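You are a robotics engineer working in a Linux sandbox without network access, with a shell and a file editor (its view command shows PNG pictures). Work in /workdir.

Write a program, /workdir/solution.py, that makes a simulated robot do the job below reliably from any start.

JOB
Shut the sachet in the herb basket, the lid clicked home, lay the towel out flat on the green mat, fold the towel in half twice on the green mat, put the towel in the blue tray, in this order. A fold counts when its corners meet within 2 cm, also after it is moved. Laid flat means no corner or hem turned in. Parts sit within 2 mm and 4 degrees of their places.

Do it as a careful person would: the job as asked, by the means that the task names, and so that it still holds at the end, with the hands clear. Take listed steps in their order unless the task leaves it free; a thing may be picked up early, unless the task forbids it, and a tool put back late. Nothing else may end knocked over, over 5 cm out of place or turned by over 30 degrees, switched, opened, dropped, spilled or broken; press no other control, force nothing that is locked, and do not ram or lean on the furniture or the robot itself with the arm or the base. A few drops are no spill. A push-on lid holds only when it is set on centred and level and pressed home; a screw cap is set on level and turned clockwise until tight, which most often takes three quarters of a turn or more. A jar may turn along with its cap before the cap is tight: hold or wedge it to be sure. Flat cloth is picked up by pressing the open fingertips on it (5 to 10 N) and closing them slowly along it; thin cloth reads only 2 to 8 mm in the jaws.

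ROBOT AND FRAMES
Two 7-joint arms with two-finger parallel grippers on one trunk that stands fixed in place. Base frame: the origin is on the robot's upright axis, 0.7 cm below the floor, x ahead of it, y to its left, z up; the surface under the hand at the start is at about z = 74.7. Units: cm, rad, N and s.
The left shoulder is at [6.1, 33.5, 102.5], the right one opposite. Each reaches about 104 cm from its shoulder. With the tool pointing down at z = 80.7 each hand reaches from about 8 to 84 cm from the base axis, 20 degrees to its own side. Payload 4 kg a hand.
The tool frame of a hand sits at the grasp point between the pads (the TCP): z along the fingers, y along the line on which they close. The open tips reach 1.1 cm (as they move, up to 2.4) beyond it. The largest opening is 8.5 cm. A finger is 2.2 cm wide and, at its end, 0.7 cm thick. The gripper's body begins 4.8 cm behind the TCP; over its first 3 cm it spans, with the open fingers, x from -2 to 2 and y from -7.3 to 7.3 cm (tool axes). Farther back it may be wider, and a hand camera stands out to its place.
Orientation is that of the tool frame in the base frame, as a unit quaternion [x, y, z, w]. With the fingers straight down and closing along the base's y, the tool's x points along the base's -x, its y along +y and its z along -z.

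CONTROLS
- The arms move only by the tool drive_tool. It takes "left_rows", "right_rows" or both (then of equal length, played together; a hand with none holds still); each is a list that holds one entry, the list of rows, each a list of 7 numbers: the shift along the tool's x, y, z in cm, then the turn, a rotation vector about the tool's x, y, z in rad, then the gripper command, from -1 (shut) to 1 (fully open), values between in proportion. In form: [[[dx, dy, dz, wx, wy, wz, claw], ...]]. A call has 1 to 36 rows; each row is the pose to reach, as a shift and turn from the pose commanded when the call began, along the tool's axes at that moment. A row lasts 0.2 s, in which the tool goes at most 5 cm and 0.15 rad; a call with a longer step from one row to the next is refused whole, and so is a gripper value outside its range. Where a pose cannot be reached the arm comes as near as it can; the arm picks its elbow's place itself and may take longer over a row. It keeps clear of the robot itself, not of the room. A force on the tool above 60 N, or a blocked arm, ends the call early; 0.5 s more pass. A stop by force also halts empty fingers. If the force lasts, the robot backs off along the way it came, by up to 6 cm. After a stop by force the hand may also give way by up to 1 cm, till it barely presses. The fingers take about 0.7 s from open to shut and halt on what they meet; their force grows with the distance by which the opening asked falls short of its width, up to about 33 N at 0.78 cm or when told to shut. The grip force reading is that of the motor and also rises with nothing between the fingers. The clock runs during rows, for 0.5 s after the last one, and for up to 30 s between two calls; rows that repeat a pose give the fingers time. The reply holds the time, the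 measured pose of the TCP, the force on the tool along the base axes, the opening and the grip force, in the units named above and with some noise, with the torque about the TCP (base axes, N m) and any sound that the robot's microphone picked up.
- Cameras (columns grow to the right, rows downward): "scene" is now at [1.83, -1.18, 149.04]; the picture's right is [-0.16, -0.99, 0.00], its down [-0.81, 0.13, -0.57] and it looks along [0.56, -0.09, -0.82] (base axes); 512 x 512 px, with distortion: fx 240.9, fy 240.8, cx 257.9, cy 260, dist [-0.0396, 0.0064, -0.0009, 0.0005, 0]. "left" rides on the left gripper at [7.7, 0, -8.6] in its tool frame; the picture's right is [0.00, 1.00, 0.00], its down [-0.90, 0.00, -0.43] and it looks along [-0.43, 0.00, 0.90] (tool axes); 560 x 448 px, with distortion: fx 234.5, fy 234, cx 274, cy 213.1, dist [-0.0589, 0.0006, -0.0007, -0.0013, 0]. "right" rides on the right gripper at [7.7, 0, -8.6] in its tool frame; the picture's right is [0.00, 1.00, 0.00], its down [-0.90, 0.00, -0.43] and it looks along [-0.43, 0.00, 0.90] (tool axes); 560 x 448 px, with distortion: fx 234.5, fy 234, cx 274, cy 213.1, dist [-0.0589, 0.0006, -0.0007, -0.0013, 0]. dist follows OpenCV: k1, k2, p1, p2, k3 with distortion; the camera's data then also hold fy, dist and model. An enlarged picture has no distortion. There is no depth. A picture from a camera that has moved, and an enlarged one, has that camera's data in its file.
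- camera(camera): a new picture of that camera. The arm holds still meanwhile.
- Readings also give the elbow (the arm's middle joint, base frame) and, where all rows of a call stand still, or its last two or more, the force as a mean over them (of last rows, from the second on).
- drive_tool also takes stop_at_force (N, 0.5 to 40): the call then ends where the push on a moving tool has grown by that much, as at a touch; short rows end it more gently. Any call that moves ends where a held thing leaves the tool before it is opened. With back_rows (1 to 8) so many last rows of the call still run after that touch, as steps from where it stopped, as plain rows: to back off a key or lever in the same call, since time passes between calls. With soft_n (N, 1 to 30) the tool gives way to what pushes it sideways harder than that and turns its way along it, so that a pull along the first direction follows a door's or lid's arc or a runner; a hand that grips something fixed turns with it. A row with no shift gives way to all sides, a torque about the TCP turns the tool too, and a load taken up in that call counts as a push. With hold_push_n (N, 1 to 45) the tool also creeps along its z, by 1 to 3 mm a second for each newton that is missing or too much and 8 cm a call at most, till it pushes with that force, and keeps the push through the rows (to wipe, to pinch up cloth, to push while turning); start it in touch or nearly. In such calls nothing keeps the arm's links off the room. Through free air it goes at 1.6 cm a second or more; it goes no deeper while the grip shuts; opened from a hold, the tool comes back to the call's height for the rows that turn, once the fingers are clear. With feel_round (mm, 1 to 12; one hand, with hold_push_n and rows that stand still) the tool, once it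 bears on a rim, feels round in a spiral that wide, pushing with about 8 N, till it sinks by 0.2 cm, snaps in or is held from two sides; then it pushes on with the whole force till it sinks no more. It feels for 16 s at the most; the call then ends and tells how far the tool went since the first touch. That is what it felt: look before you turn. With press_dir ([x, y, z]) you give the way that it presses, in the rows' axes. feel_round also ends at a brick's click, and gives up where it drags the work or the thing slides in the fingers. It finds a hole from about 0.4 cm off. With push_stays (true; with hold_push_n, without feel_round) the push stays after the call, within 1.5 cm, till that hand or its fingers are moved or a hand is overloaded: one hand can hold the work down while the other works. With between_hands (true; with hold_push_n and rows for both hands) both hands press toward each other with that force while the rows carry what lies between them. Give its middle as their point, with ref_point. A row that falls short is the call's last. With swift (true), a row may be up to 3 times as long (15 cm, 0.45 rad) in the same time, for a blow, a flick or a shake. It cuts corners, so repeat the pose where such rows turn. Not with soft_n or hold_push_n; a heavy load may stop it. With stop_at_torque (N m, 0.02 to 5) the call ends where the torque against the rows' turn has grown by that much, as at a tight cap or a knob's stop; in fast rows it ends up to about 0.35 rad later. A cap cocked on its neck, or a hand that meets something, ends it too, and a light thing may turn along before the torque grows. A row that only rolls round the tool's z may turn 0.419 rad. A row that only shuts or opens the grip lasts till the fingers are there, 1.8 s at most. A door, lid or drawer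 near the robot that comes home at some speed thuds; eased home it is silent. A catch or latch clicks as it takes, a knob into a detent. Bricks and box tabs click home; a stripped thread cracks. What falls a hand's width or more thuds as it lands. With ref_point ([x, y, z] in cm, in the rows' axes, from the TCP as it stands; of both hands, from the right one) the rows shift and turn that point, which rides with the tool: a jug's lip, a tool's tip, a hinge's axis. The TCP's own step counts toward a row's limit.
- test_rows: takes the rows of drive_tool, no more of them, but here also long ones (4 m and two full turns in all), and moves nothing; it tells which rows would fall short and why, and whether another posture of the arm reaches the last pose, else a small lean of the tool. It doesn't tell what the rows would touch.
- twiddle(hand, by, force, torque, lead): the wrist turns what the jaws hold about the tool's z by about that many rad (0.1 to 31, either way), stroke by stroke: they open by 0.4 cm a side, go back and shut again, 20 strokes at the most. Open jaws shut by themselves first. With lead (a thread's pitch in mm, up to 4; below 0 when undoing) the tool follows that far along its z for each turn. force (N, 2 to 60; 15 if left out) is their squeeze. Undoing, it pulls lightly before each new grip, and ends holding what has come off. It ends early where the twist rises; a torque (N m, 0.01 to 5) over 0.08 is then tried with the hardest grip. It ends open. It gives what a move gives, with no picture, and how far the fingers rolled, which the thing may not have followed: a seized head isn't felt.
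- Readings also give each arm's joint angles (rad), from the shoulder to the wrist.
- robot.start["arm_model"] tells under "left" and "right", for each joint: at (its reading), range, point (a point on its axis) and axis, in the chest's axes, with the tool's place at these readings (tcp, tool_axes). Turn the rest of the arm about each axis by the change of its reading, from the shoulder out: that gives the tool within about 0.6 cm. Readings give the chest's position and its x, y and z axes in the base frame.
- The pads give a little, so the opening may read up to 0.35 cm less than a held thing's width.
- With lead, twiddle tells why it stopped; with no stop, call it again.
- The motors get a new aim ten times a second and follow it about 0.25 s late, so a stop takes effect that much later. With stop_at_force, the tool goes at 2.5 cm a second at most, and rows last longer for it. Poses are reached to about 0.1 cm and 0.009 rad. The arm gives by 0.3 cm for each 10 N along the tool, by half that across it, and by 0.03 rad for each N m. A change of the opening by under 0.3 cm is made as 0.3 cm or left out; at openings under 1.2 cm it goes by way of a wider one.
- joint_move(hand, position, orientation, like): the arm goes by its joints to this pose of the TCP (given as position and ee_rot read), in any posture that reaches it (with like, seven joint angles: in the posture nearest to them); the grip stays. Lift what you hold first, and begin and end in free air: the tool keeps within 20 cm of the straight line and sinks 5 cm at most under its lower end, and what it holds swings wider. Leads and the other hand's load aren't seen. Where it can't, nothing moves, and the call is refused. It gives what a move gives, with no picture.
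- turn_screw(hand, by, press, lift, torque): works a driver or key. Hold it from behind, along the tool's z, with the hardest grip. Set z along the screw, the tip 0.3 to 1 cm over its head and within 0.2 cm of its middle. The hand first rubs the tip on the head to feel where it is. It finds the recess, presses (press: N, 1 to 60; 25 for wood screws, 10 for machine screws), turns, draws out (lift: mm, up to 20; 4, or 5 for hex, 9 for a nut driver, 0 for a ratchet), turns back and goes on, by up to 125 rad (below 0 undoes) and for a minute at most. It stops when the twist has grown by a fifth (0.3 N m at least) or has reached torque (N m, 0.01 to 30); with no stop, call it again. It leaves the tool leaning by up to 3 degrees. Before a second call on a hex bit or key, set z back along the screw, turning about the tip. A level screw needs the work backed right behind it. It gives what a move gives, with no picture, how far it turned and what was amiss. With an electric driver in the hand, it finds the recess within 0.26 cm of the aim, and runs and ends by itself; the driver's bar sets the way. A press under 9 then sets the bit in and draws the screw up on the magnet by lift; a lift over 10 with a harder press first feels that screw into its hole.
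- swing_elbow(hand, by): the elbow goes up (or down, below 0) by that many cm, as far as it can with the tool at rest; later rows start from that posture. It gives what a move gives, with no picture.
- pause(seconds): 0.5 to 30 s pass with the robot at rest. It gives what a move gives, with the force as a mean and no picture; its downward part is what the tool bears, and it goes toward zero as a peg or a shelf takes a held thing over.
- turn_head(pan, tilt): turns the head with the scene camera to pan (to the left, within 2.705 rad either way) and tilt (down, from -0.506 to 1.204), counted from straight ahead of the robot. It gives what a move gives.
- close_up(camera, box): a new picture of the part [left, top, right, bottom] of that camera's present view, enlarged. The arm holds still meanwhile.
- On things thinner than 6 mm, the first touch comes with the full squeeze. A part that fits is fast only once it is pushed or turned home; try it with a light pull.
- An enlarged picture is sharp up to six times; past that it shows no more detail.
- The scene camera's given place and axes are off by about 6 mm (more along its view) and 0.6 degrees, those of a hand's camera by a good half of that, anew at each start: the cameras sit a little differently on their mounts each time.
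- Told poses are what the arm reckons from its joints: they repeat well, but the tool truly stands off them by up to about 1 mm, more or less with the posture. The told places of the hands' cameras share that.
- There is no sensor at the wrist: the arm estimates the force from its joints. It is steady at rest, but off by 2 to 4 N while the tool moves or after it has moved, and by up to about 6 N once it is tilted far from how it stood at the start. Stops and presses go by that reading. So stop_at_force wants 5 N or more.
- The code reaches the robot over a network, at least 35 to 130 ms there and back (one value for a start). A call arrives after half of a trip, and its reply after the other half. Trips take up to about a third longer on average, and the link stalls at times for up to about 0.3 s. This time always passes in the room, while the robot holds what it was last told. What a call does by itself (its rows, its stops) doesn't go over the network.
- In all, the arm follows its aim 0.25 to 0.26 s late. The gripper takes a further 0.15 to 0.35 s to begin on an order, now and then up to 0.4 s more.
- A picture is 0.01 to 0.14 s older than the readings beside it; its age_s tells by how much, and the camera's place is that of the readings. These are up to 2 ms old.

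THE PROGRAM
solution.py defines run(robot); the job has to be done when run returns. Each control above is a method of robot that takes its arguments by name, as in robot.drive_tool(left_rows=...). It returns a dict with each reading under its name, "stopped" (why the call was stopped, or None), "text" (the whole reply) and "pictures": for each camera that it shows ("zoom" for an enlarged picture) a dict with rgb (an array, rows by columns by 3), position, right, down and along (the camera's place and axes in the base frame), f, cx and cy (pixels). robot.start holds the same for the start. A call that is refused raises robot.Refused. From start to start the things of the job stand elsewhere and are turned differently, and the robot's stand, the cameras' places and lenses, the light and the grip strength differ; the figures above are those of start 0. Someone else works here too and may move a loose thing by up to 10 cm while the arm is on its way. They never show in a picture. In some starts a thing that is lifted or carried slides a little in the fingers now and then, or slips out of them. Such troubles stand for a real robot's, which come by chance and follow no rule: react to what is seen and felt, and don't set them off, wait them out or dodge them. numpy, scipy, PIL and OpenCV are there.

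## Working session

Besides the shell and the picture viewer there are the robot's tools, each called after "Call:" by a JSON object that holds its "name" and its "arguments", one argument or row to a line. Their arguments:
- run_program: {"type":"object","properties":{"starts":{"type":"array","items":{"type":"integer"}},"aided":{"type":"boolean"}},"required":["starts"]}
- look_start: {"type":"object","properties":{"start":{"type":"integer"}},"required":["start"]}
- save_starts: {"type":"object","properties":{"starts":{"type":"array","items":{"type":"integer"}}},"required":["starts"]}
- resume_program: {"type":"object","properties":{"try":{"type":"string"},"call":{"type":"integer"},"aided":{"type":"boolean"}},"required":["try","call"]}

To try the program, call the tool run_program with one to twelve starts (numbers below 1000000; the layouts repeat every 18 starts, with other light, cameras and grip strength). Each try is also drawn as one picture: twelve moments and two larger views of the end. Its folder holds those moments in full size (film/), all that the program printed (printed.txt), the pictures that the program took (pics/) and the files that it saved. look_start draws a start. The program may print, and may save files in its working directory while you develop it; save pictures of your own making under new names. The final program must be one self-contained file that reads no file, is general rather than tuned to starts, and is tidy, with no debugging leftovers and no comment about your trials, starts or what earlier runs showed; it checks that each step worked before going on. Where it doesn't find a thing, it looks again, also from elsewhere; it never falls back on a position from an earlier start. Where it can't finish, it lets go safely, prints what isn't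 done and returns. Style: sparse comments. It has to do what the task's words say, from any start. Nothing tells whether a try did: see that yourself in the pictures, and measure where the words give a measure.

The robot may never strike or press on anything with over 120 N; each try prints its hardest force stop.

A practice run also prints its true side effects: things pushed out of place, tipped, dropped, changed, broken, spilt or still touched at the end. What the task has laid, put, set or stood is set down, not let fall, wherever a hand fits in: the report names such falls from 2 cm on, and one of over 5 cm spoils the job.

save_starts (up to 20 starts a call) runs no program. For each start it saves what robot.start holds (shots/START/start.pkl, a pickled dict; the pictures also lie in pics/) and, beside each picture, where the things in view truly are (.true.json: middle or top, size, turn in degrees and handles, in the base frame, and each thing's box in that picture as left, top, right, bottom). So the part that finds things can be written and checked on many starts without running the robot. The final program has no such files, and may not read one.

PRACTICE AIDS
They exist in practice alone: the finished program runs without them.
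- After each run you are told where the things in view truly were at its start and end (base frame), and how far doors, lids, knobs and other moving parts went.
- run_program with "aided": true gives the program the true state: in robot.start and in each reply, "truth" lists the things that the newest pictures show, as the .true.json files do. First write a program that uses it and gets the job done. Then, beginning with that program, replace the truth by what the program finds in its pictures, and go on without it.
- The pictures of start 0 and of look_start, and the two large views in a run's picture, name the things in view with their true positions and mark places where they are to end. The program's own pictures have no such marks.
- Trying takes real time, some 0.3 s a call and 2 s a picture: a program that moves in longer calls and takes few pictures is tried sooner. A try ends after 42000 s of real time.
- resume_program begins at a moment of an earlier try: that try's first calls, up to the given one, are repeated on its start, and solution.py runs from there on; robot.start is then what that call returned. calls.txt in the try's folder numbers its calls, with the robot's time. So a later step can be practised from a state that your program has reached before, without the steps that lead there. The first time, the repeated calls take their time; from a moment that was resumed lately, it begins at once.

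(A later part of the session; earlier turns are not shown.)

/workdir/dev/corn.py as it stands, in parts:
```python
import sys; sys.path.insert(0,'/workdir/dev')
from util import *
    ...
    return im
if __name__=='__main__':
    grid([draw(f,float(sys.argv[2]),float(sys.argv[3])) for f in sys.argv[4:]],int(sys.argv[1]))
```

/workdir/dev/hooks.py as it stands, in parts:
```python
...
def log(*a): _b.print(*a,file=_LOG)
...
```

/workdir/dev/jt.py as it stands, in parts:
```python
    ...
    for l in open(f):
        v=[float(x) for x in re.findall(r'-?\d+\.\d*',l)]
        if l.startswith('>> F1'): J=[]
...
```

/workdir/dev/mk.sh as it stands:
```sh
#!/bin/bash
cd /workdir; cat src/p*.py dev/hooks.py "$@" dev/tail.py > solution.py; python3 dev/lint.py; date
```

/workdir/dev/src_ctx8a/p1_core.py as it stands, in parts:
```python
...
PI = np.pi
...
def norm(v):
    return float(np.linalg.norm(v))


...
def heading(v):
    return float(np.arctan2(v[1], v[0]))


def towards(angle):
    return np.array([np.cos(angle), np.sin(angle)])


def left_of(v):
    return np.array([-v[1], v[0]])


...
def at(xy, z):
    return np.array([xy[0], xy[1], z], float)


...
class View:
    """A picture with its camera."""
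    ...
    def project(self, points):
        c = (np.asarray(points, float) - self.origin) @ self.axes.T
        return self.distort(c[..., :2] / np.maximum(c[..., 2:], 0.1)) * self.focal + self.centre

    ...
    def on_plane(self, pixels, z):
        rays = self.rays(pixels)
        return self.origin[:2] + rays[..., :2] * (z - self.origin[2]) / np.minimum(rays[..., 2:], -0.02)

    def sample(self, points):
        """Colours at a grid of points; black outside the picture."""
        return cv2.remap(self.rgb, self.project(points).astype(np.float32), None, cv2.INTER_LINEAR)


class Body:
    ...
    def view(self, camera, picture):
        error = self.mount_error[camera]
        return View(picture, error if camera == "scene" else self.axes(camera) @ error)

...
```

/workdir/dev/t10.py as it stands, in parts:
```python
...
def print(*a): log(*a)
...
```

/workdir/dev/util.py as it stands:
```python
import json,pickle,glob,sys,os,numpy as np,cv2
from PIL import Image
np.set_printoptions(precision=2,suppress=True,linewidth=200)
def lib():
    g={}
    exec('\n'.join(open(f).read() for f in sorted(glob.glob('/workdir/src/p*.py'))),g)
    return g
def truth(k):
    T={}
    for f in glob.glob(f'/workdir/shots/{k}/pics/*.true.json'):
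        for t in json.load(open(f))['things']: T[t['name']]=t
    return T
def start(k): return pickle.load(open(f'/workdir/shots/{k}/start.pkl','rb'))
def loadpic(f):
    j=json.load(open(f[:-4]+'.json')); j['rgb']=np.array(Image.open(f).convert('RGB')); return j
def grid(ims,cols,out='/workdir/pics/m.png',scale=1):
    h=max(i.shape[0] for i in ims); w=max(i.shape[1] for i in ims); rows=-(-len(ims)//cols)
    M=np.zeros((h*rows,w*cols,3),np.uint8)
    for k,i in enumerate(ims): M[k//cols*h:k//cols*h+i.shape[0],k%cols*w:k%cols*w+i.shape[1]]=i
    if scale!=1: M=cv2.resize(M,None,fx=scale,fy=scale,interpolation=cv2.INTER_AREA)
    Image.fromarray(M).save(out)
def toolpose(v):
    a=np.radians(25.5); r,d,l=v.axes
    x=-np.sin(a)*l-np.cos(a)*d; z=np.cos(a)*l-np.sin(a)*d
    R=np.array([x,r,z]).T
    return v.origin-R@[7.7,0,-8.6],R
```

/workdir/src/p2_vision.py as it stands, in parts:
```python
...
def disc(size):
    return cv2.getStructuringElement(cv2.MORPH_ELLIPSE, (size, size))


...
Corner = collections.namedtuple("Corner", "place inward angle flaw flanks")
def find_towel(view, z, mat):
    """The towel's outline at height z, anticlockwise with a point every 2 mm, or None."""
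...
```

```bash
cd /workdir; python3 dev/corr.py 072; grep -h "trying\|Not done\|EXC" runs/072_*/log.txt | sort | uniq -c; ls runs/072_*/note*.pkl | wc -l; cat > dev/nt.py <<'E'
import sys; sys.path.insert(0,'/workdir/dev')
from corn import *
def notes(*runs):
    out=[]
    for f in sorted(sum((glob.glob(f'/workdir/runs/{r}_*/note*.pkl') for r in runs),[])):
        d=pickle.load(open(f,'rb')); vs=[]
        for x in d['views']:
            v=View.__new__(View); v.__dict__=x; vs.append(v)
        d['views']=vs; d['name']=f.split('/')[-2].replace('start','')+' '+f.split('note')[-1][:-4]; out.append(d)
    return out
def frame(d,px=20,lo=-2.5,hi=7):
    u=np.arange(lo,hi,1/px); a,b=(towards(heading(d['inward'])+s*PI/4) for s in (-1,1))
    G=d['place']+u[:,None,None]*a+u[None,:,None]*b
    return np.concatenate([G,np.full(G.shape[:2]+(1,),d['z'])],-1),(lambda p:(int(round(((p[:2]-d['place'])@b-lo)*px)),int(round(((p[:2]-d['place'])@a-lo)*px))))
def rect(d,k,px=20):
    G,P=frame(d,px); v=d['views'][k]; im=v.sample(G).astype(float); im=np.uint8(np.clip(im*200/np.percentile(im[...,0],90),0,255)).copy()
    for p,c in zip(d['C'],((255,255,0),(0,0,255),(0,255,0),(0,255,255))): cv2.circle(im,P(v.on_plane(v.project(p),d['z'])),2,c,-1)
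    cv2.putText(im,d['name'],(2,10),0,0.4,(255,255,255),1); return im
if __name__=='__main__':
    grid([rect(d,int(sys.argv[2])) for d in notes(sys.argv[1])],9)
E
python3 dev/nt.py 072 2
```

```text
072_start100 L( 1.0  1.5) R( 1.7  0.3) | S( 1.7  0.3) D( 0.4  0.1) top( 0.0  0.2) 1.7 | S( 1.8  0.9) D( 0.5  0.2) top(-0.5  0.8) 2.2
072_start100 L( 0.1  1.0) R( 0.4  0.3) | S( 0.2  0.2) D( 0.3  1.0) top(-0.3 -0.3) 1.0 | S( 0.3  1.0) D( 0.4  0.4) top(-0.7  0.3) 1.2
072_start101 L(-0.3  1.2) R( 1.0 -0.0) | S( 0.2  0.1) D(-0.3  1.1) top( 0.3 -0.5) 1.2 | S( 0.5  0.9) D( 0.1  1.8) top( 0.5 -0.2) 1.8
072_start101 L( 0.1  0.6) R( 0.2 -0.4) | S( 0.1 -0.4) D( 0.1  1.0) top( 0.0 -0.7) 1.0 | S( 0.1  1.2) D( 0.0  0.5) top( 0.1  0.8) 1.3
072_start102 L(-1.3  1.6) R( 0.6  1.0) | S( 0.5  1.1) D(-1.7  0.1) top( 1.5  0.8) 1.7 | S(-0.4  1.1) D(-1.9 -0.1) top( 0.8  1.4) 1.9
072_start102 L( 0.4  1.0) R( 0.9 -0.5) | S( 0.8 -0.5) D( 0.2  0.6) top(-0.3 -1.1) 1.2 | S( 0.1  0.8) D( 0.0  0.0) top(-0.9  0.5) 1.0
072_start104 L(-0.6  1.1) R( 0.9  0.4) | S( 0.0  0.5) D(-1.0  1.1) top( 1.4 -0.1) 1.5 | S( 0.0  0.4) D(-1.1  0.8) top( 1.5  0.4) 1.5
072_start104 L(-0.7  1.3) R( 0.9  0.0) | S(-0.1 -0.1) D(-0.8  0.9) top( 1.0 -0.5) 1.2 | S(-0.1 -0.1) D(-1.2  0.1) top( 0.8  0.7) 1.2
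072_start105 L(-0.5  1.8) R( 0.5  0.6) | S( 0.6  0.6) D(-0.5  1.0) top( 1.5  0.2) 1.6 | S( 0.7  1.2) D(-0.1  0.3) top( 1.1  0.9) 1.6
072_start105 L( 0.5  1.4) R( 0.4 -0.4) | S( 0.4 -0.3) D(-0.3  0.8) top( 0.1 -0.7) 0.9 | S( 0.1  0.3) D(-0.4  0.5) top(-0.4 -0.0) 1.0
072_start106 L(-0.1  1.0) R( 1.0 -0.2) | S( 0.1 -0.2) D(-0.5  1.0) top( 0.3 -1.0) 1.1 | S( 0.5  0.7) D(-0.1  0.8) top( 0.1  0.2) 1.0
072_start106 L(-0.1  1.3) R( 0.6 -0.1) | S( 0.5 -0.1) D(-0.2  0.3) top( 0.3 -0.5) 0.6 | S( 1.0  1.2) D( 0.1  0.2) top( 0.6  1.0) 1.6
072_start108 L( 0.2  1.0) R( 0.1 -0.0) | S(-0.2  0.1) D(-0.2  1.2) top( 0.0 -0.5) 1.3 | S( 0.1  0.1) D( 0.3  2.0) top(-0.3 -0.6) 2.0
072_start108 L( 0.2  1.1) R( 1.2  0.6) | S( 0.1  0.6) D(-0.2  1.0) top( 0.6  0.0) 1.0 | S( 0.4  1.1) D( 0.5  1.3) top(-0.2  0.0) 1.4
072_start109 L(-0.7  1.4) R( 0.8  0.6) | S( 0.6  0.7) D(-0.9  0.4) top( 0.8  0.0) 1.0 | S( 0.3  1.0) D(-0.8  0.4) top(-0.1  0.6) 1.3
072_start109 L( 0.2  1.1) R( 0.8  0.1) | S( 0.9  0.1) D( 0.1  0.4) top(-0.0 -0.1) 1.0 | S( 1.4  1.0) D(-0.1  0.2) top( 0.4  0.7) 1.7
072_start110 L( 0.2  1.3) R( 0.2  0.3) | S( 0.1  0.3) D(-0.2  0.9) top( 0.5 -0.3) 0.9 | S( 0.3  0.9) D( 0.1  0.6) top( 0.0  0.6) 1.2
072_start110 L(-0.5  1.5) R( 0.2  0.9) | S( 0.1  0.9) D(-0.8  0.8) top( 0.9  0.2) 1.1 | S( 0.7  1.3) D( 0.0  0.5) top( 0.4  0.8) 1.5
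072_start111 L( 1.2  1.2) R( 0.0  0.4) | S( 0.0  0.3) D( 0.3  1.1) top(-0.2 -0.5) 1.1 | S(-0.0  1.1) D( 0.1  0.5) top(-0.6  0.4) 1.1
072_start111 L(-0.5  1.4) R( 0.3  0.6) | S( 0.4  0.7) D(-0.3  0.6) top( 0.5  0.5) 1.1 | S( 0.7  1.3) D( 0.1  0.5) top( 0.2  0.8) 1.5
072_start78  L( 0.5  1.4) R( 1.2  0.7) | S( 0.2  0.7) D(-0.2  0.1) top( 0.0  0.3) 0.7 | S( 0.9  1.1) D(-0.2  0.4) top( 0.3  0.6) 1.4
072_start78  L(-0.3  1.5) R( 0.1  0.9) | S( 0.1  0.9) D(-0.6  0.5) top( 1.2  0.9) 1.5 | S( 0.1  0.9) D(-0.6  0.0) top( 0.9  1.4) 1.7
072_start81  L( 0.0  1.3) R( 0.3  1.0) | S( 0.1  0.9) D(-0.2  0.5) top( 0.5  0.3) 0.9 | S(-0.2  0.3) D(-0.5  0.0) top( 0.1  0.4) 0.6
072_start81  L(-0.1  1.1) R( 0.9  0.3) | S( 1.0  0.4) D(-0.3  0.3) top( 0.5  0.4) 1.1 | S( 1.8  1.1) D(-0.1  0.2) top( 0.8  0.7) 2.1
      1 a move ended early: out of reach; trying again
      1 a move ended early: stopped in row 10 (left hand): the held thing left the tool; the commanded pose is now the measured one; trying again
      3 the lid isn't in the fingers; trying again
      1 the sachet isn't in the fingers; trying again
      6 the towel isn't folded evenly; trying again
      4 the towel isn't in the fingers; trying again
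      1 the towel isn't where it was; trying again
48
```

View /workdir/pics/m.png

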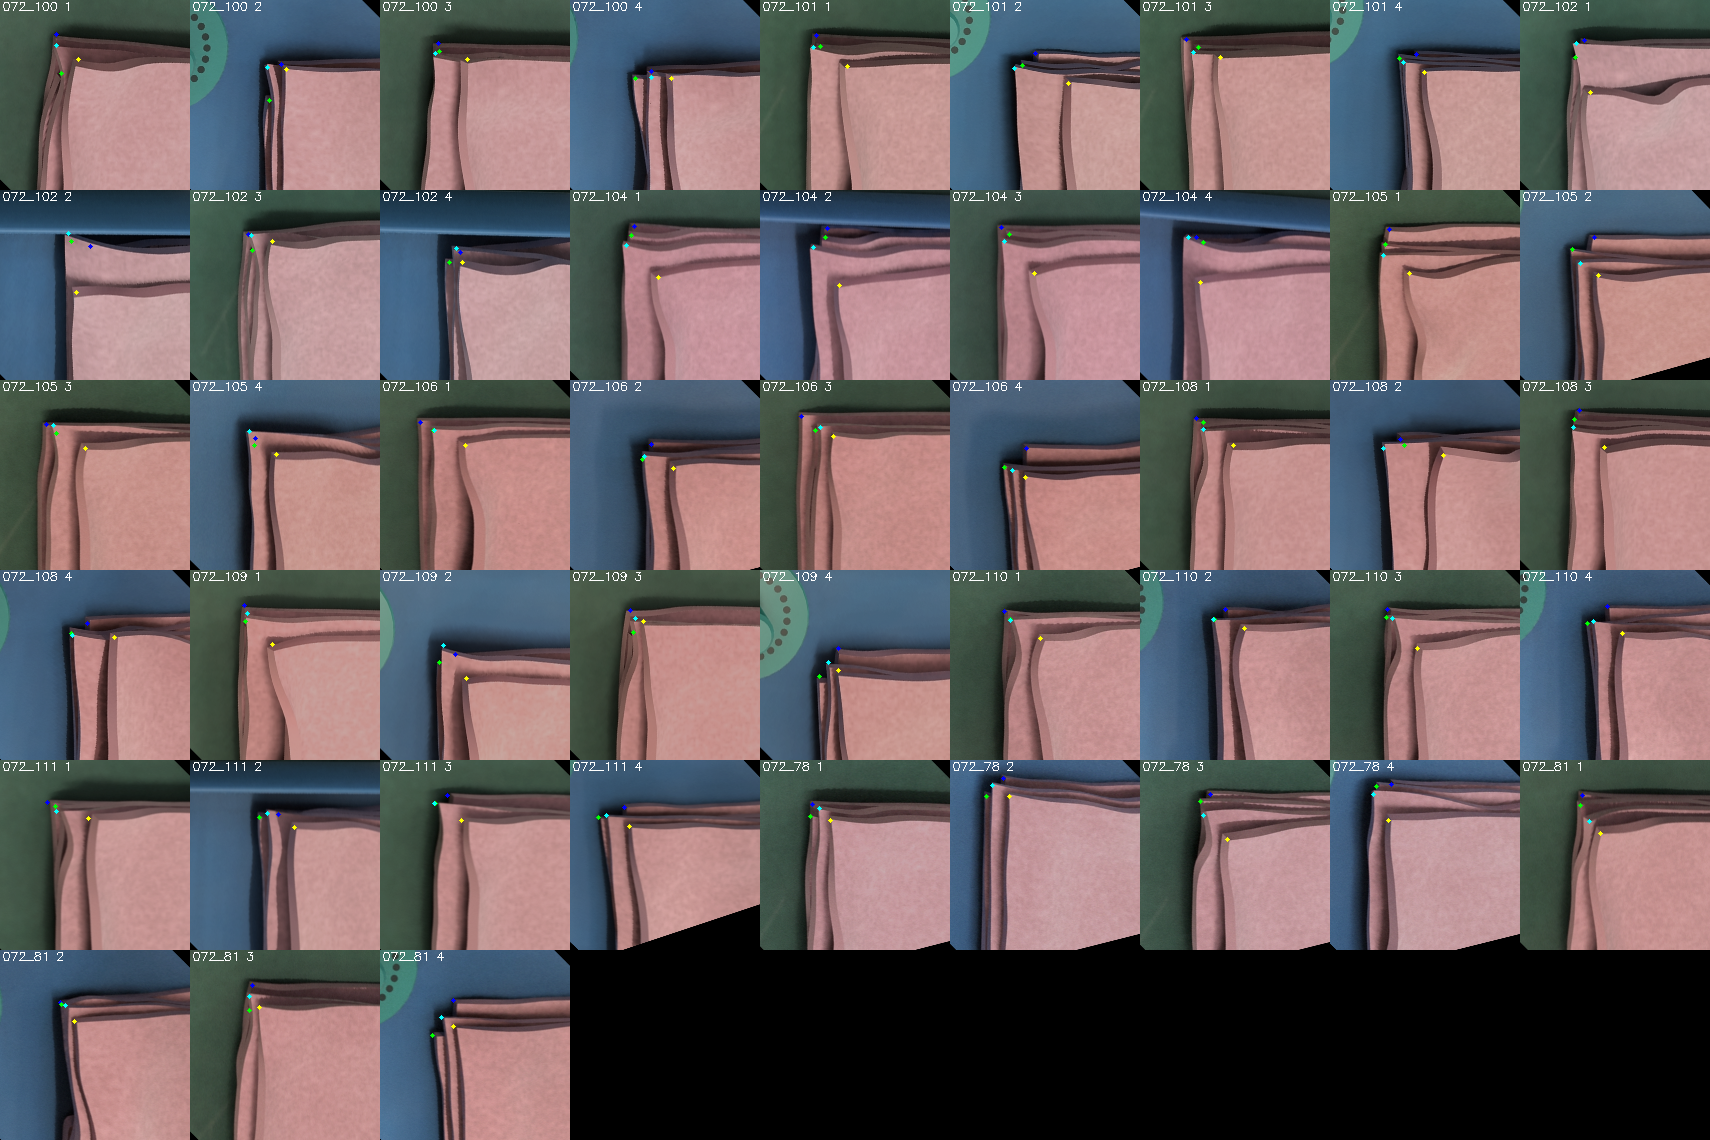

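```bash
cd /workdir && cat > dev/gap.py <<'E'
from nt import *
def top_corner(view,corner,z,thr=0.3,sig=1.5,dbg=None):
    steps=np.arange(-2.5,5.5,0.04)
    a,b=(towards(heading(corner.inward)+s*PI/4) for s in (-1,1))
    grid=at(corner.place,z)+steps[:,None,None]*at(a,0)+steps[:,None]*at(b,0)
    shade=np.log(view.sample(grid)[...,0]+6.0)
    slope=ndimage.gaussian_gradient_magnitude(shade,sig)/0.04
    even=ndimage.binary_opening(slope<thr,disc(7))
    labels,_=ndimage.label(even)
    top=labels==np.bincount(labels[-30:,-30:].ravel(),minlength=2)[1:].argmax()+1
    pts=grid[top][:,:2]
    if dbg is not None:
        im=np.uint8(np.clip(slope*200,0,255))[...,None].repeat(3,-1); im[top,2]=160; dbg.append(im)
    return pts[np.argmin(pts@corner.inward)]
if __name__=='__main__':
  N=notes('072')
  for k in (1,2):
   for sig in (1.5,2):
    for thr in (0.2,0.3,0.4,0.5):
        E=[];dbg=[]
        for d in N:
            v=d['views'][k]; c=Corner(d['place'],d['inward'],PI/2,0,None)
            p=top_corner(v,c,d['z'],thr,sig,dbg); e=p-v.on_plane(v.project(d['C'][0]),d['z']); E.append([e@c.inward,e@left_of(c.inward)])
        E=np.array(E); m=np.median(E,0); print(k,sig,thr,m,E.std(0),(np.linalg.norm(E-m,axis=1)>0.3).sum())
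        if (k,sig,thr)==(2,1.5,0.3): grid(dbg,9,scale=0.8)
  print(np.array([d['C'][0,2]-d['z'] for d in N]))
E
cd dev; python3 gap.py
```

```text
1 1.5 0.2 [ 0.4  -0.09] [1.31 0.52] 13
1 1.5 0.3 [ 0.34 -0.03] [0.09 0.13] 3
1 1.5 0.4 [ 0.33 -0.02] [0.1  0.14] 3
1 1.5 0.5 [ 0.32 -0.04] [0.1  0.13] 3
1 2 0.2 [ 0.42 -0.05] [0.1  0.13] 2
1 2 0.3 [ 0.38 -0.06] [0.1  0.14] 5
1 2 0.4 [ 0.37 -0.03] [0.1  0.13] 2
1 2 0.5 [ 0.36 -0.03] [0.42 0.14] 4
2 1.5 0.2 [ 0.4  -0.12] [0.83 0.53] 10
2 1.5 0.3 [ 0.35 -0.04] [0.11 0.15] 4
2 1.5 0.4 [ 0.33 -0.04] [0.11 0.14] 3
2 1.5 0.5 [ 0.32 -0.07] [0.11 0.14] 3
2 2 0.2 [ 0.41 -0.07] [0.11 0.15] 3
2 2 0.3 [ 0.39 -0.06] [0.11 0.15] 3
2 2 0.4 [ 0.37 -0.03] [0.11 0.14] 3
2 2 0.5 [ 0.37 -0.05] [0.11 0.14] 3
[ 0.85  0.05  0.85  0.55  0.65  0.55  0.45  0.25  0.5   0.3   0.6   0.2   0.78  0.78  0.88  0.78  0.49  0.39  1.09  0.69  0.62  0.52  0.42  0.12  0.94  1.04  0.94  0.64  0.82  0.62  0.12  0.02  1.05
  0.85  1.05  0.85  1.08  0.78  0.68  0.38  0.43  0.13  1.03  0.73  1.01  0.21  0.01 -0.19]
```

View /workdir/pics/m.png

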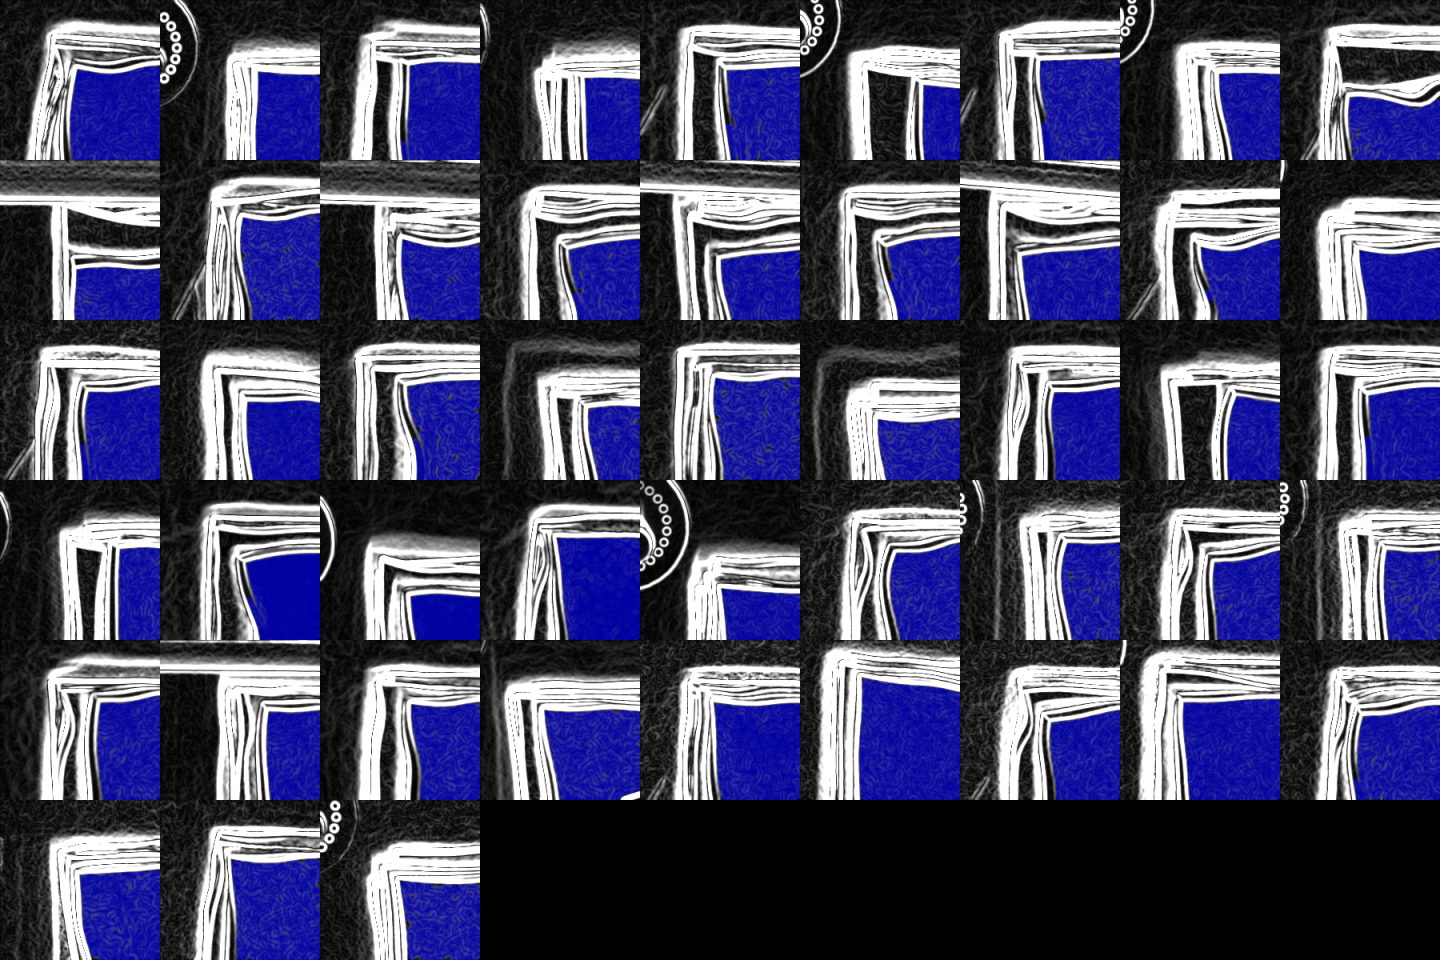

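```bash
cd /workdir && cat > dev/gap2.py <<'E'
from gap import *
def tips_of(outline,corner,ang=2.5,R=3):
    back, ahead = (np.roll(outline, k, axis=0) - outline for k in (2, -2))
    angles = (np.arctan2(*back.T[::-1]) - np.arctan2(*ahead.T[::-1])) % (2 * PI)
    near=np.linalg.norm(outline-corner.place,axis=1)<R
    return outline[near&(angles == ndimage.minimum_filter1d(angles, 3, mode="wrap")) & (angles < ang)]
N=notes(*sys.argv[1:]); E=[]; ims=[]
for d in N:
    c=Corner(d['place'],d['inward'],PI/2,0,None); z=d['z']; V=d['views']
    p,q=(top_corner(v,c,z,0.35,2)-0.37*c.inward for v in V[1:])
    u,w=((v.origin[:2]-s)/(v.origin[2]-z) for v,s in zip(V[1:],(p,q)))
    h=(q-p)@(u-w)/norm(u-w)**2; top=p+h*u
    o=find_towel(V[0],z-0.7,d['mat']); T=tips_of(o,c)
    P=np.array([top,*T]); g=max(norm(a-b) for a in P for b in P); C=d['C'][:,:2]; t=max(norm(a-b) for a in C for b in C)
    E.append([h+z-d['C'][0,2],(top-C[0])@c.inward,(top-C[0])@left_of(c.inward),g-t,g,t])
    G,PP=frame(d,30,-2,4.3); im=V[0].sample(G).astype(float); im=np.uint8(np.clip(im*200/np.percentile(im[...,0],90),0,255)).copy()
    cv2.polylines(im,[np.array([PP(p) for p in o])],True,(255,255,255),1)
    for p,k in zip(C,((255,255,0),(0,0,255),(0,255,0),(0,255,255))): cv2.circle(im,PP(p),2,k,-1)
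    for p in P: cv2.circle(im,PP(p),5,(255,0,0),1)
    cv2.putText(im,d['name'][4:]+' %.1f/%.1f'%(g,t),(2,12),0,0.45,(255,255,255),1); ims.append(im)
E=np.array(E); print(E.mean(0),E.std(0)); grid(ims,9)
print(sorted((round(t,2),round(g,2)) for *_,g,t in E.tolist() if max(g,t)>1.5))
E
cd dev; python3 gap2.py 072
```

```text
[ 0.09 -0.04 -0.05 -0.33  0.93  1.26] [0.17 0.12 0.12 0.55 0.55 0.4 ]
[(0.57, 1.66), (1.21, 1.64), (1.51, 1.35), (1.55, 1.46), (1.58, 1.48), (1.7, 0.1), (1.7, 0.69), (1.7, 1.9), (1.75, 0.32), (1.77, 1.69), (1.9, 2.1), (2.01, 2.46), (2.14, 1.93), (2.24, 0.68)]
```

View /workdir/pics/m.png

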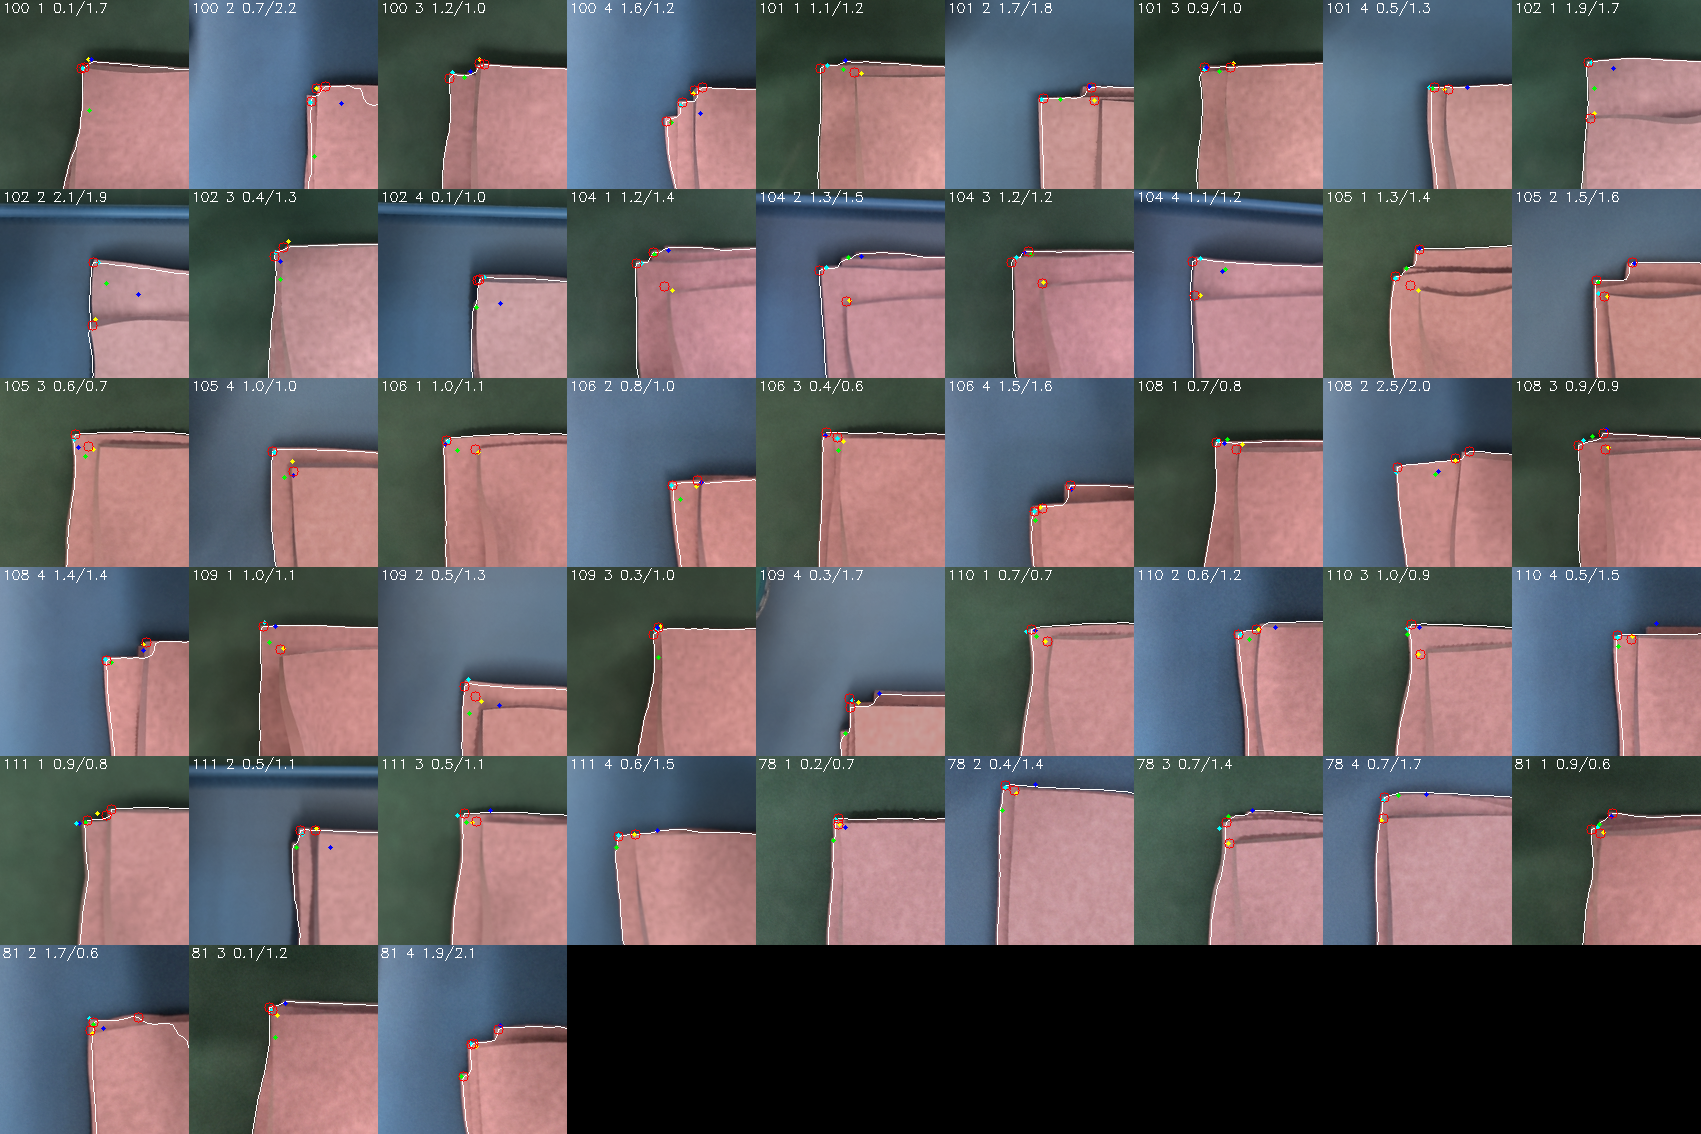

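```bash
cd /workdir && cat > dev/dz.py <<'E'
import re,glob,sys,numpy as np,collections
np.set_printoptions(precision=2,suppress=True,linewidth=200)
R=collections.defaultdict(lambda:([],[])); S={}
for f in sorted(glob.glob('runs/*/log.txt')):
    r=f.split('/')[1][:3]; last=None
    if r<sys.argv[1]: continue
    for l in open(f):
        v=[float(x) for x in re.findall(r'-?\d+\.\d*',l)]
        for k,t in enumerate(('>> F2','>> T')):
            if l.startswith(t) and len(v)>9 and v[9]<3 and last!=t:
                C=np.r_[[[0,0,0]],np.reshape(v[:9],(3,3))]; R[r][k].append([v[2],v[5],v[8],v[9],np.linalg.norm(C[:,None]-C,axis=2).max()]); last=t
        if l.startswith('>> F1'): last=None
    s=open(f.replace('log.txt','solution.py')).read()
    S[r]=re.findall(r'BITES? = (.{0,52})',s)[:1]+re.findall(r'heading\(out\), ([\d.]+)',s)
for r,(a,b) in R.items():
    if len(a)>2: print(r,len(a),np.mean(a,0),len(b),np.mean(b,0) if b else '',S[r])
E
python3 dev/dz.py 000; grep -E "^>> F2|^NOTE|camera" runs/072_start110/log.txt | grep -A14 -m1 "F2" | cut -c1-150
```

```text
040 3 [0.47 0.83 1.83 2.2  2.37] 0  ['{1: (3.0, 0.45), 2: (4.2, 0.8), 4: (7.0, 1.25)}  # b', '5.5']
041 6 [0.58 1.05 2.08 1.7  2.35] 2 [0.55 0.85 2.35 1.1  2.5 ] ['{1: (3.0, 0.45), 2: (4.2, 0.8), 4: (5.8, 1.45)}  # b', '5.5', '5.5']
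043 12 [0.64 1.16 2.42 1.44 2.51] 9 [0.53 0.86 2.14 1.96 2.58] ['{1: (3.0, 0.45), 2: (4.2, 0.8), 4: (5.8, 1.45)}  # b', '5.5', '5.5']
045 7 [0.53 0.94 2.21 1.63 2.39] 4 [0.43 0.9  2.12 1.75 2.33] ['{1: (3.0, 0.45), 2: (4.2, 0.8), 4: (5.8, 1.45)}  # b', '5.5', '5.5']
048 12 [0.62 1.   2.14 1.48 2.23] 12 [0.44 0.64 2.07 1.62 2.29] ['{1: (3.0, 0.45), 2: (4.2, 0.8), 4: (5.8, 1.45)}  # b', '5.5', '5.5']
050 10 [0.61 0.91 2.14 1.34 2.35] 9 [0.46 0.71 2.   1.58 2.34] ['{1: (3.0, 0.45), 2: (4.2, 0.8), 4: (5.8, 1.45)}  # b', '5.5', '5.5']
052 11 [0.62 1.15 2.18 1.53 2.37] 10 [0.53 0.88 2.05 1.8  2.34] ['{1: (3.0, 0.45), 2: (4.2, 0.8), 4: (5.8, 1.45)}  # b', '5.5', '5.5']
053 12 [0.61 1.12 2.33 1.23 2.39] 12 [0.42 0.82 2.18 1.4  2.29] ['{1: (3.0, 0.45), 2: (4.2, 0.8), 4: (5.8, 1.45)}  # b', '5.5', '5.5']
064 12 [0.7  1.27 2.32 1.23 2.43] 12 [0.43 0.78 1.93 1.66 2.19] ['{1: (3.0, 0.45), 2: (4.2, 0.8), 4: (6.6, 1.45)}  # b', '5.5', '5.5']
068 23 [0.64 1.2  2.28 1.09 2.45] 23 [0.36 0.92 1.98 1.44 2.22] ['{1: (3.0, 0.45), 2: (4.2, 0.8), 4: (6.6, 1.45)}  # b', '5.5', '5.5']
069 25 [0.64 1.24 2.16 1.27 2.31] 25 [0.36 0.93 1.95 1.47 2.16] ['{1: (3.0, 0.45), 2: (4.2, 0.8), 4: (6.6, 1.45)}  # b', '5.5', '5.5']
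072 24 [0.57 1.08 2.29 1.14 2.46] 24 [0.35 0.8  1.97 1.45 2.25] ['{1: (3.0, 0.45), 2: (4.2, 0.8), 4: (6.6, 1.45)}  # b', '5.5', '5.5']
>> F2 (0.1 0.3 0.6)(0.3 0.6 1.3)(0.5 -0.3 2.8) max 0.9 top 3.9 [20.4 16.2]
#145 camera scene ([[36.2, -10.0, 77.7], [35.9, -10.9, 76.2], [35.8, -10.6, 75.5], [35.7, -10.3, 74.9]], 0.27, 78.5)
#147 camera right ([[36.2, -10.0, 77.7], [35.9, -10.9, 76.2], [35.8, -10.6, 75.5], [35.7, -10.3, 74.9]], 0.27, 78.5)
#148 camera scene ([[36.2, -10.0, 77.7], [35.9, -10.9, 76.2], [35.8, -10.6, 75.5], [35.7, -10.3, 74.9]], 0.27, 78.5)
#150 camera right ([[36.2, -10.0, 77.7], [35.9, -10.9, 76.2], [35.8, -10.6, 75.5], [35.7, -10.3, 74.9]], 0.27, 78.5)
#156 camera scene ([[36.1, -9.8, 77.5], [35.7, -10.4, 76.1], [35.9, -10.1, 75.5], [35.7, -10.1, 74.9]], 0.27, 78.4)
#158 camera right ([[36.1, -9.8, 77.5], [35.7, -10.4, 76.1], [35.9, -10.1, 75.5], [35.7, -10.1, 74.9]], 0.27, 78.4)
#161 camera right ([[36.1, -9.8, 77.5], [35.7, -10.4, 76.1], [35.9, -10.1, 75.5], [35.7, -10.1, 74.9]], 0.27, 78.4)
#164 camera right ([[36.1, -9.8, 77.5], [35.7, -10.4, 76.1], [35.9, -10.1, 75.5], [35.7, -10.1, 74.9]], 0.27, 78.4)
NOTE 165 [35.499, -11.081] [0.7792, 0.6267] 76.447 [[36.1, -9.8, 77.5], [35.7, -10.1, 74.9], [35.9, -10.1, 75.5], [35.7, -10.4, 76.1]] [[36.709, -12.1
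#167 camera right ([[36.1, -9.8, 77.5], [35.7, -10.4, 76.1], [35.9, -10.1, 75.5], [35.7, -10.1, 74.9]], 0.27, 78.4)
#178 camera scene ([[48.7, -44.1, 77.7], [49.3, -44.0, 76.2], [49.0, -43.8, 75.7], [48.1, -44.1, 75.3]], 0.26, 78.7)
#181 camera right ([[48.7, -44.1, 77.7], [49.3, -44.0, 76.2], [49.0, -43.8, 75.7], [48.1, -44.1, 75.3]], 0.26, 78.7)
#184 camera right ([[48.7, -44.1, 77.7], [49.3, -44.0, 76.2], [49.0, -43.8, 75.7], [48.1, -44.1, 75.3]], 0.26, 78.7)
#187 camera right ([[48.7, -44.1, 77.7], [49.3, -44.0, 76.2], [49.0, -43.8, 75.7], [48.1, -44.1, 75.3]], 0.26, 78.7)
```

```bash
cd /workdir && grep -h "^>> F1" runs/072_*/log.txt | head -30 | cut -c1-70; python3 - <<'E'
import sys,glob; sys.path.insert(0,'dev')
from nt import *
N=[d for d in notes('072') if d['name'] in ('072_110 1','072_110 2','072_110 3','072_105 1','072_108 1','072_104 3','072_81 3','072_109 3','072_78 3')]
grid([np.uint8(np.clip(d['views'][2].rgb*1.4,0,255)) for d in N],3); print([(d['name'],(d['C'][:,2]-d['C'][1,2]).round(1)) for d in N])
E
```

```text
>> F1 (1.0 1.5 2.3)(1.7 0.3 0.7) top 2.7 [40.3 16. ]
>> F1 (0.1 1.0 1.0)(0.4 0.3 1.5) top 2.1 [40.5 15.3]
>> F1 (-0.3 1.2 1.7)(1.0 -0.0 2.4) top 2.8 [40.6 15.4]
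>> F1 (0.1 0.6 1.2)(0.2 -0.4 1.1) top 2.5 [40.5 15.4]
>> F1 (-1.3 1.6 1.9)(0.6 1.0 0.5) top 2.2 [41.1 15.3]
>> F1 (0.4 1.0 2.0)(0.9 -0.5 0.6) top 2.6 [40.6 16.1]
>> F1 (-0.6 1.1 1.5)(0.9 0.4 2.6) top 2.9 [40.2 15.3]
>> F1 (-0.7 1.3 1.4)(0.9 0.0 2.4) top 2.8 [40.2 15.4]
>> F1 (-0.5 1.8 1.4)(0.5 0.6 0.2) top 2.2 [40.3 15.4]
>> F1 (0.5 1.4 2.4)(0.4 -0.4 0.7) top 2.7 [40.1 15.2]
>> F1 (-0.1 1.0 1.3)(1.0 -0.2 2.4) top 2.7 [40.  15.4]
>> F1 (-0.1 1.3 1.6)(0.6 -0.1 0.7) top 2.5 [40.  15.6]
>> F1 (0.2 1.0 2.0)(0.1 -0.0 1.7) top 2.4 [39.8 15.3]
>> F1 (0.2 1.1 1.8)(1.2 0.6 2.4) top 2.7 [39.9 15.1]
>> F1 (-0.7 1.4 1.4)(0.8 0.6 2.0) top 2.6 [40.3 15.1]
>> F1 (0.2 1.1 1.0)(0.8 0.1 0.2) top 2.4 [40.  15.4]
>> F1 (0.2 1.3 2.4)(0.2 0.3 1.3) top 2.7 [41.  15.2]
>> F1 (-0.5 1.5 2.1)(0.2 0.9 1.1) top 2.4 [41.4 15.4]
>> F1 (0.1 1.6 1.6)(1.7 0.1 1.0) top 2.0 [40.2 16.4]
>> F1 (0.1 1.6 1.6)(1.7 0.1 1.0) top 2.0 [40.2 16.4]
>> F1 (0.1 1.6 1.6)(1.7 0.1 1.0) top 2.0 [40.2 16.4]
>> F1 (0.1 1.6 1.6)(1.7 0.1 1.0) top 2.0 [40.4 16.5]
>> F1 (0.1 1.6 0.4)(1.7 -0.0 0.8) top 2.3 [40.2 16.3]
>> F1 (0.1 1.6 0.4)(1.7 -0.0 0.8) top 2.3 [40.2 16.3]
>> F1 (0.1 1.6 0.4)(1.7 -0.0 0.8) top 2.3 [40.2 16.3]
>> F1 (0.1 1.6 0.4)(1.7 -0.0 0.8) top 2.3 [40.4 16.4]
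>> F1 (1.2 1.2 2.3)(0.0 0.4 0.6) top 2.6 [40.1 15.5]
>> F1 (-0.5 1.4 1.6)(0.3 0.6 0.3) top 2.1 [41.1 15.2]
>> F1 (0.5 1.4 2.0)(1.2 0.7 2.3) top 2.7 [40.2 15.5]
>> F1 (-0.3 1.5 2.0)(0.1 0.9 0.7) top 2.3 [40.7 15.2]
[('072_104 3', array([2.4, 0. , 0.6, 1.1])), ('072_105 1', array([1.8, 0. , 0.3, 0.8])), ('072_108 1', array([2.4, 0. , 0.6, 1.2])), ('072_109 3', array([1.2, 0. , 0.3, 0.7])), ('072_110 1', array([2.6, 0. , 0.6, 1.2])), ('072_110 2', array([2.4, 0. , 0.4, 0.9])), ('072_110 3', array([2.6, 0. , 0.6, 1.2])), ('072_78 3', array([2.5, 0. , 0.4, 1.2])), ('072_81 3', array([1.4, 0. , 0.4, 0.7]))]
```

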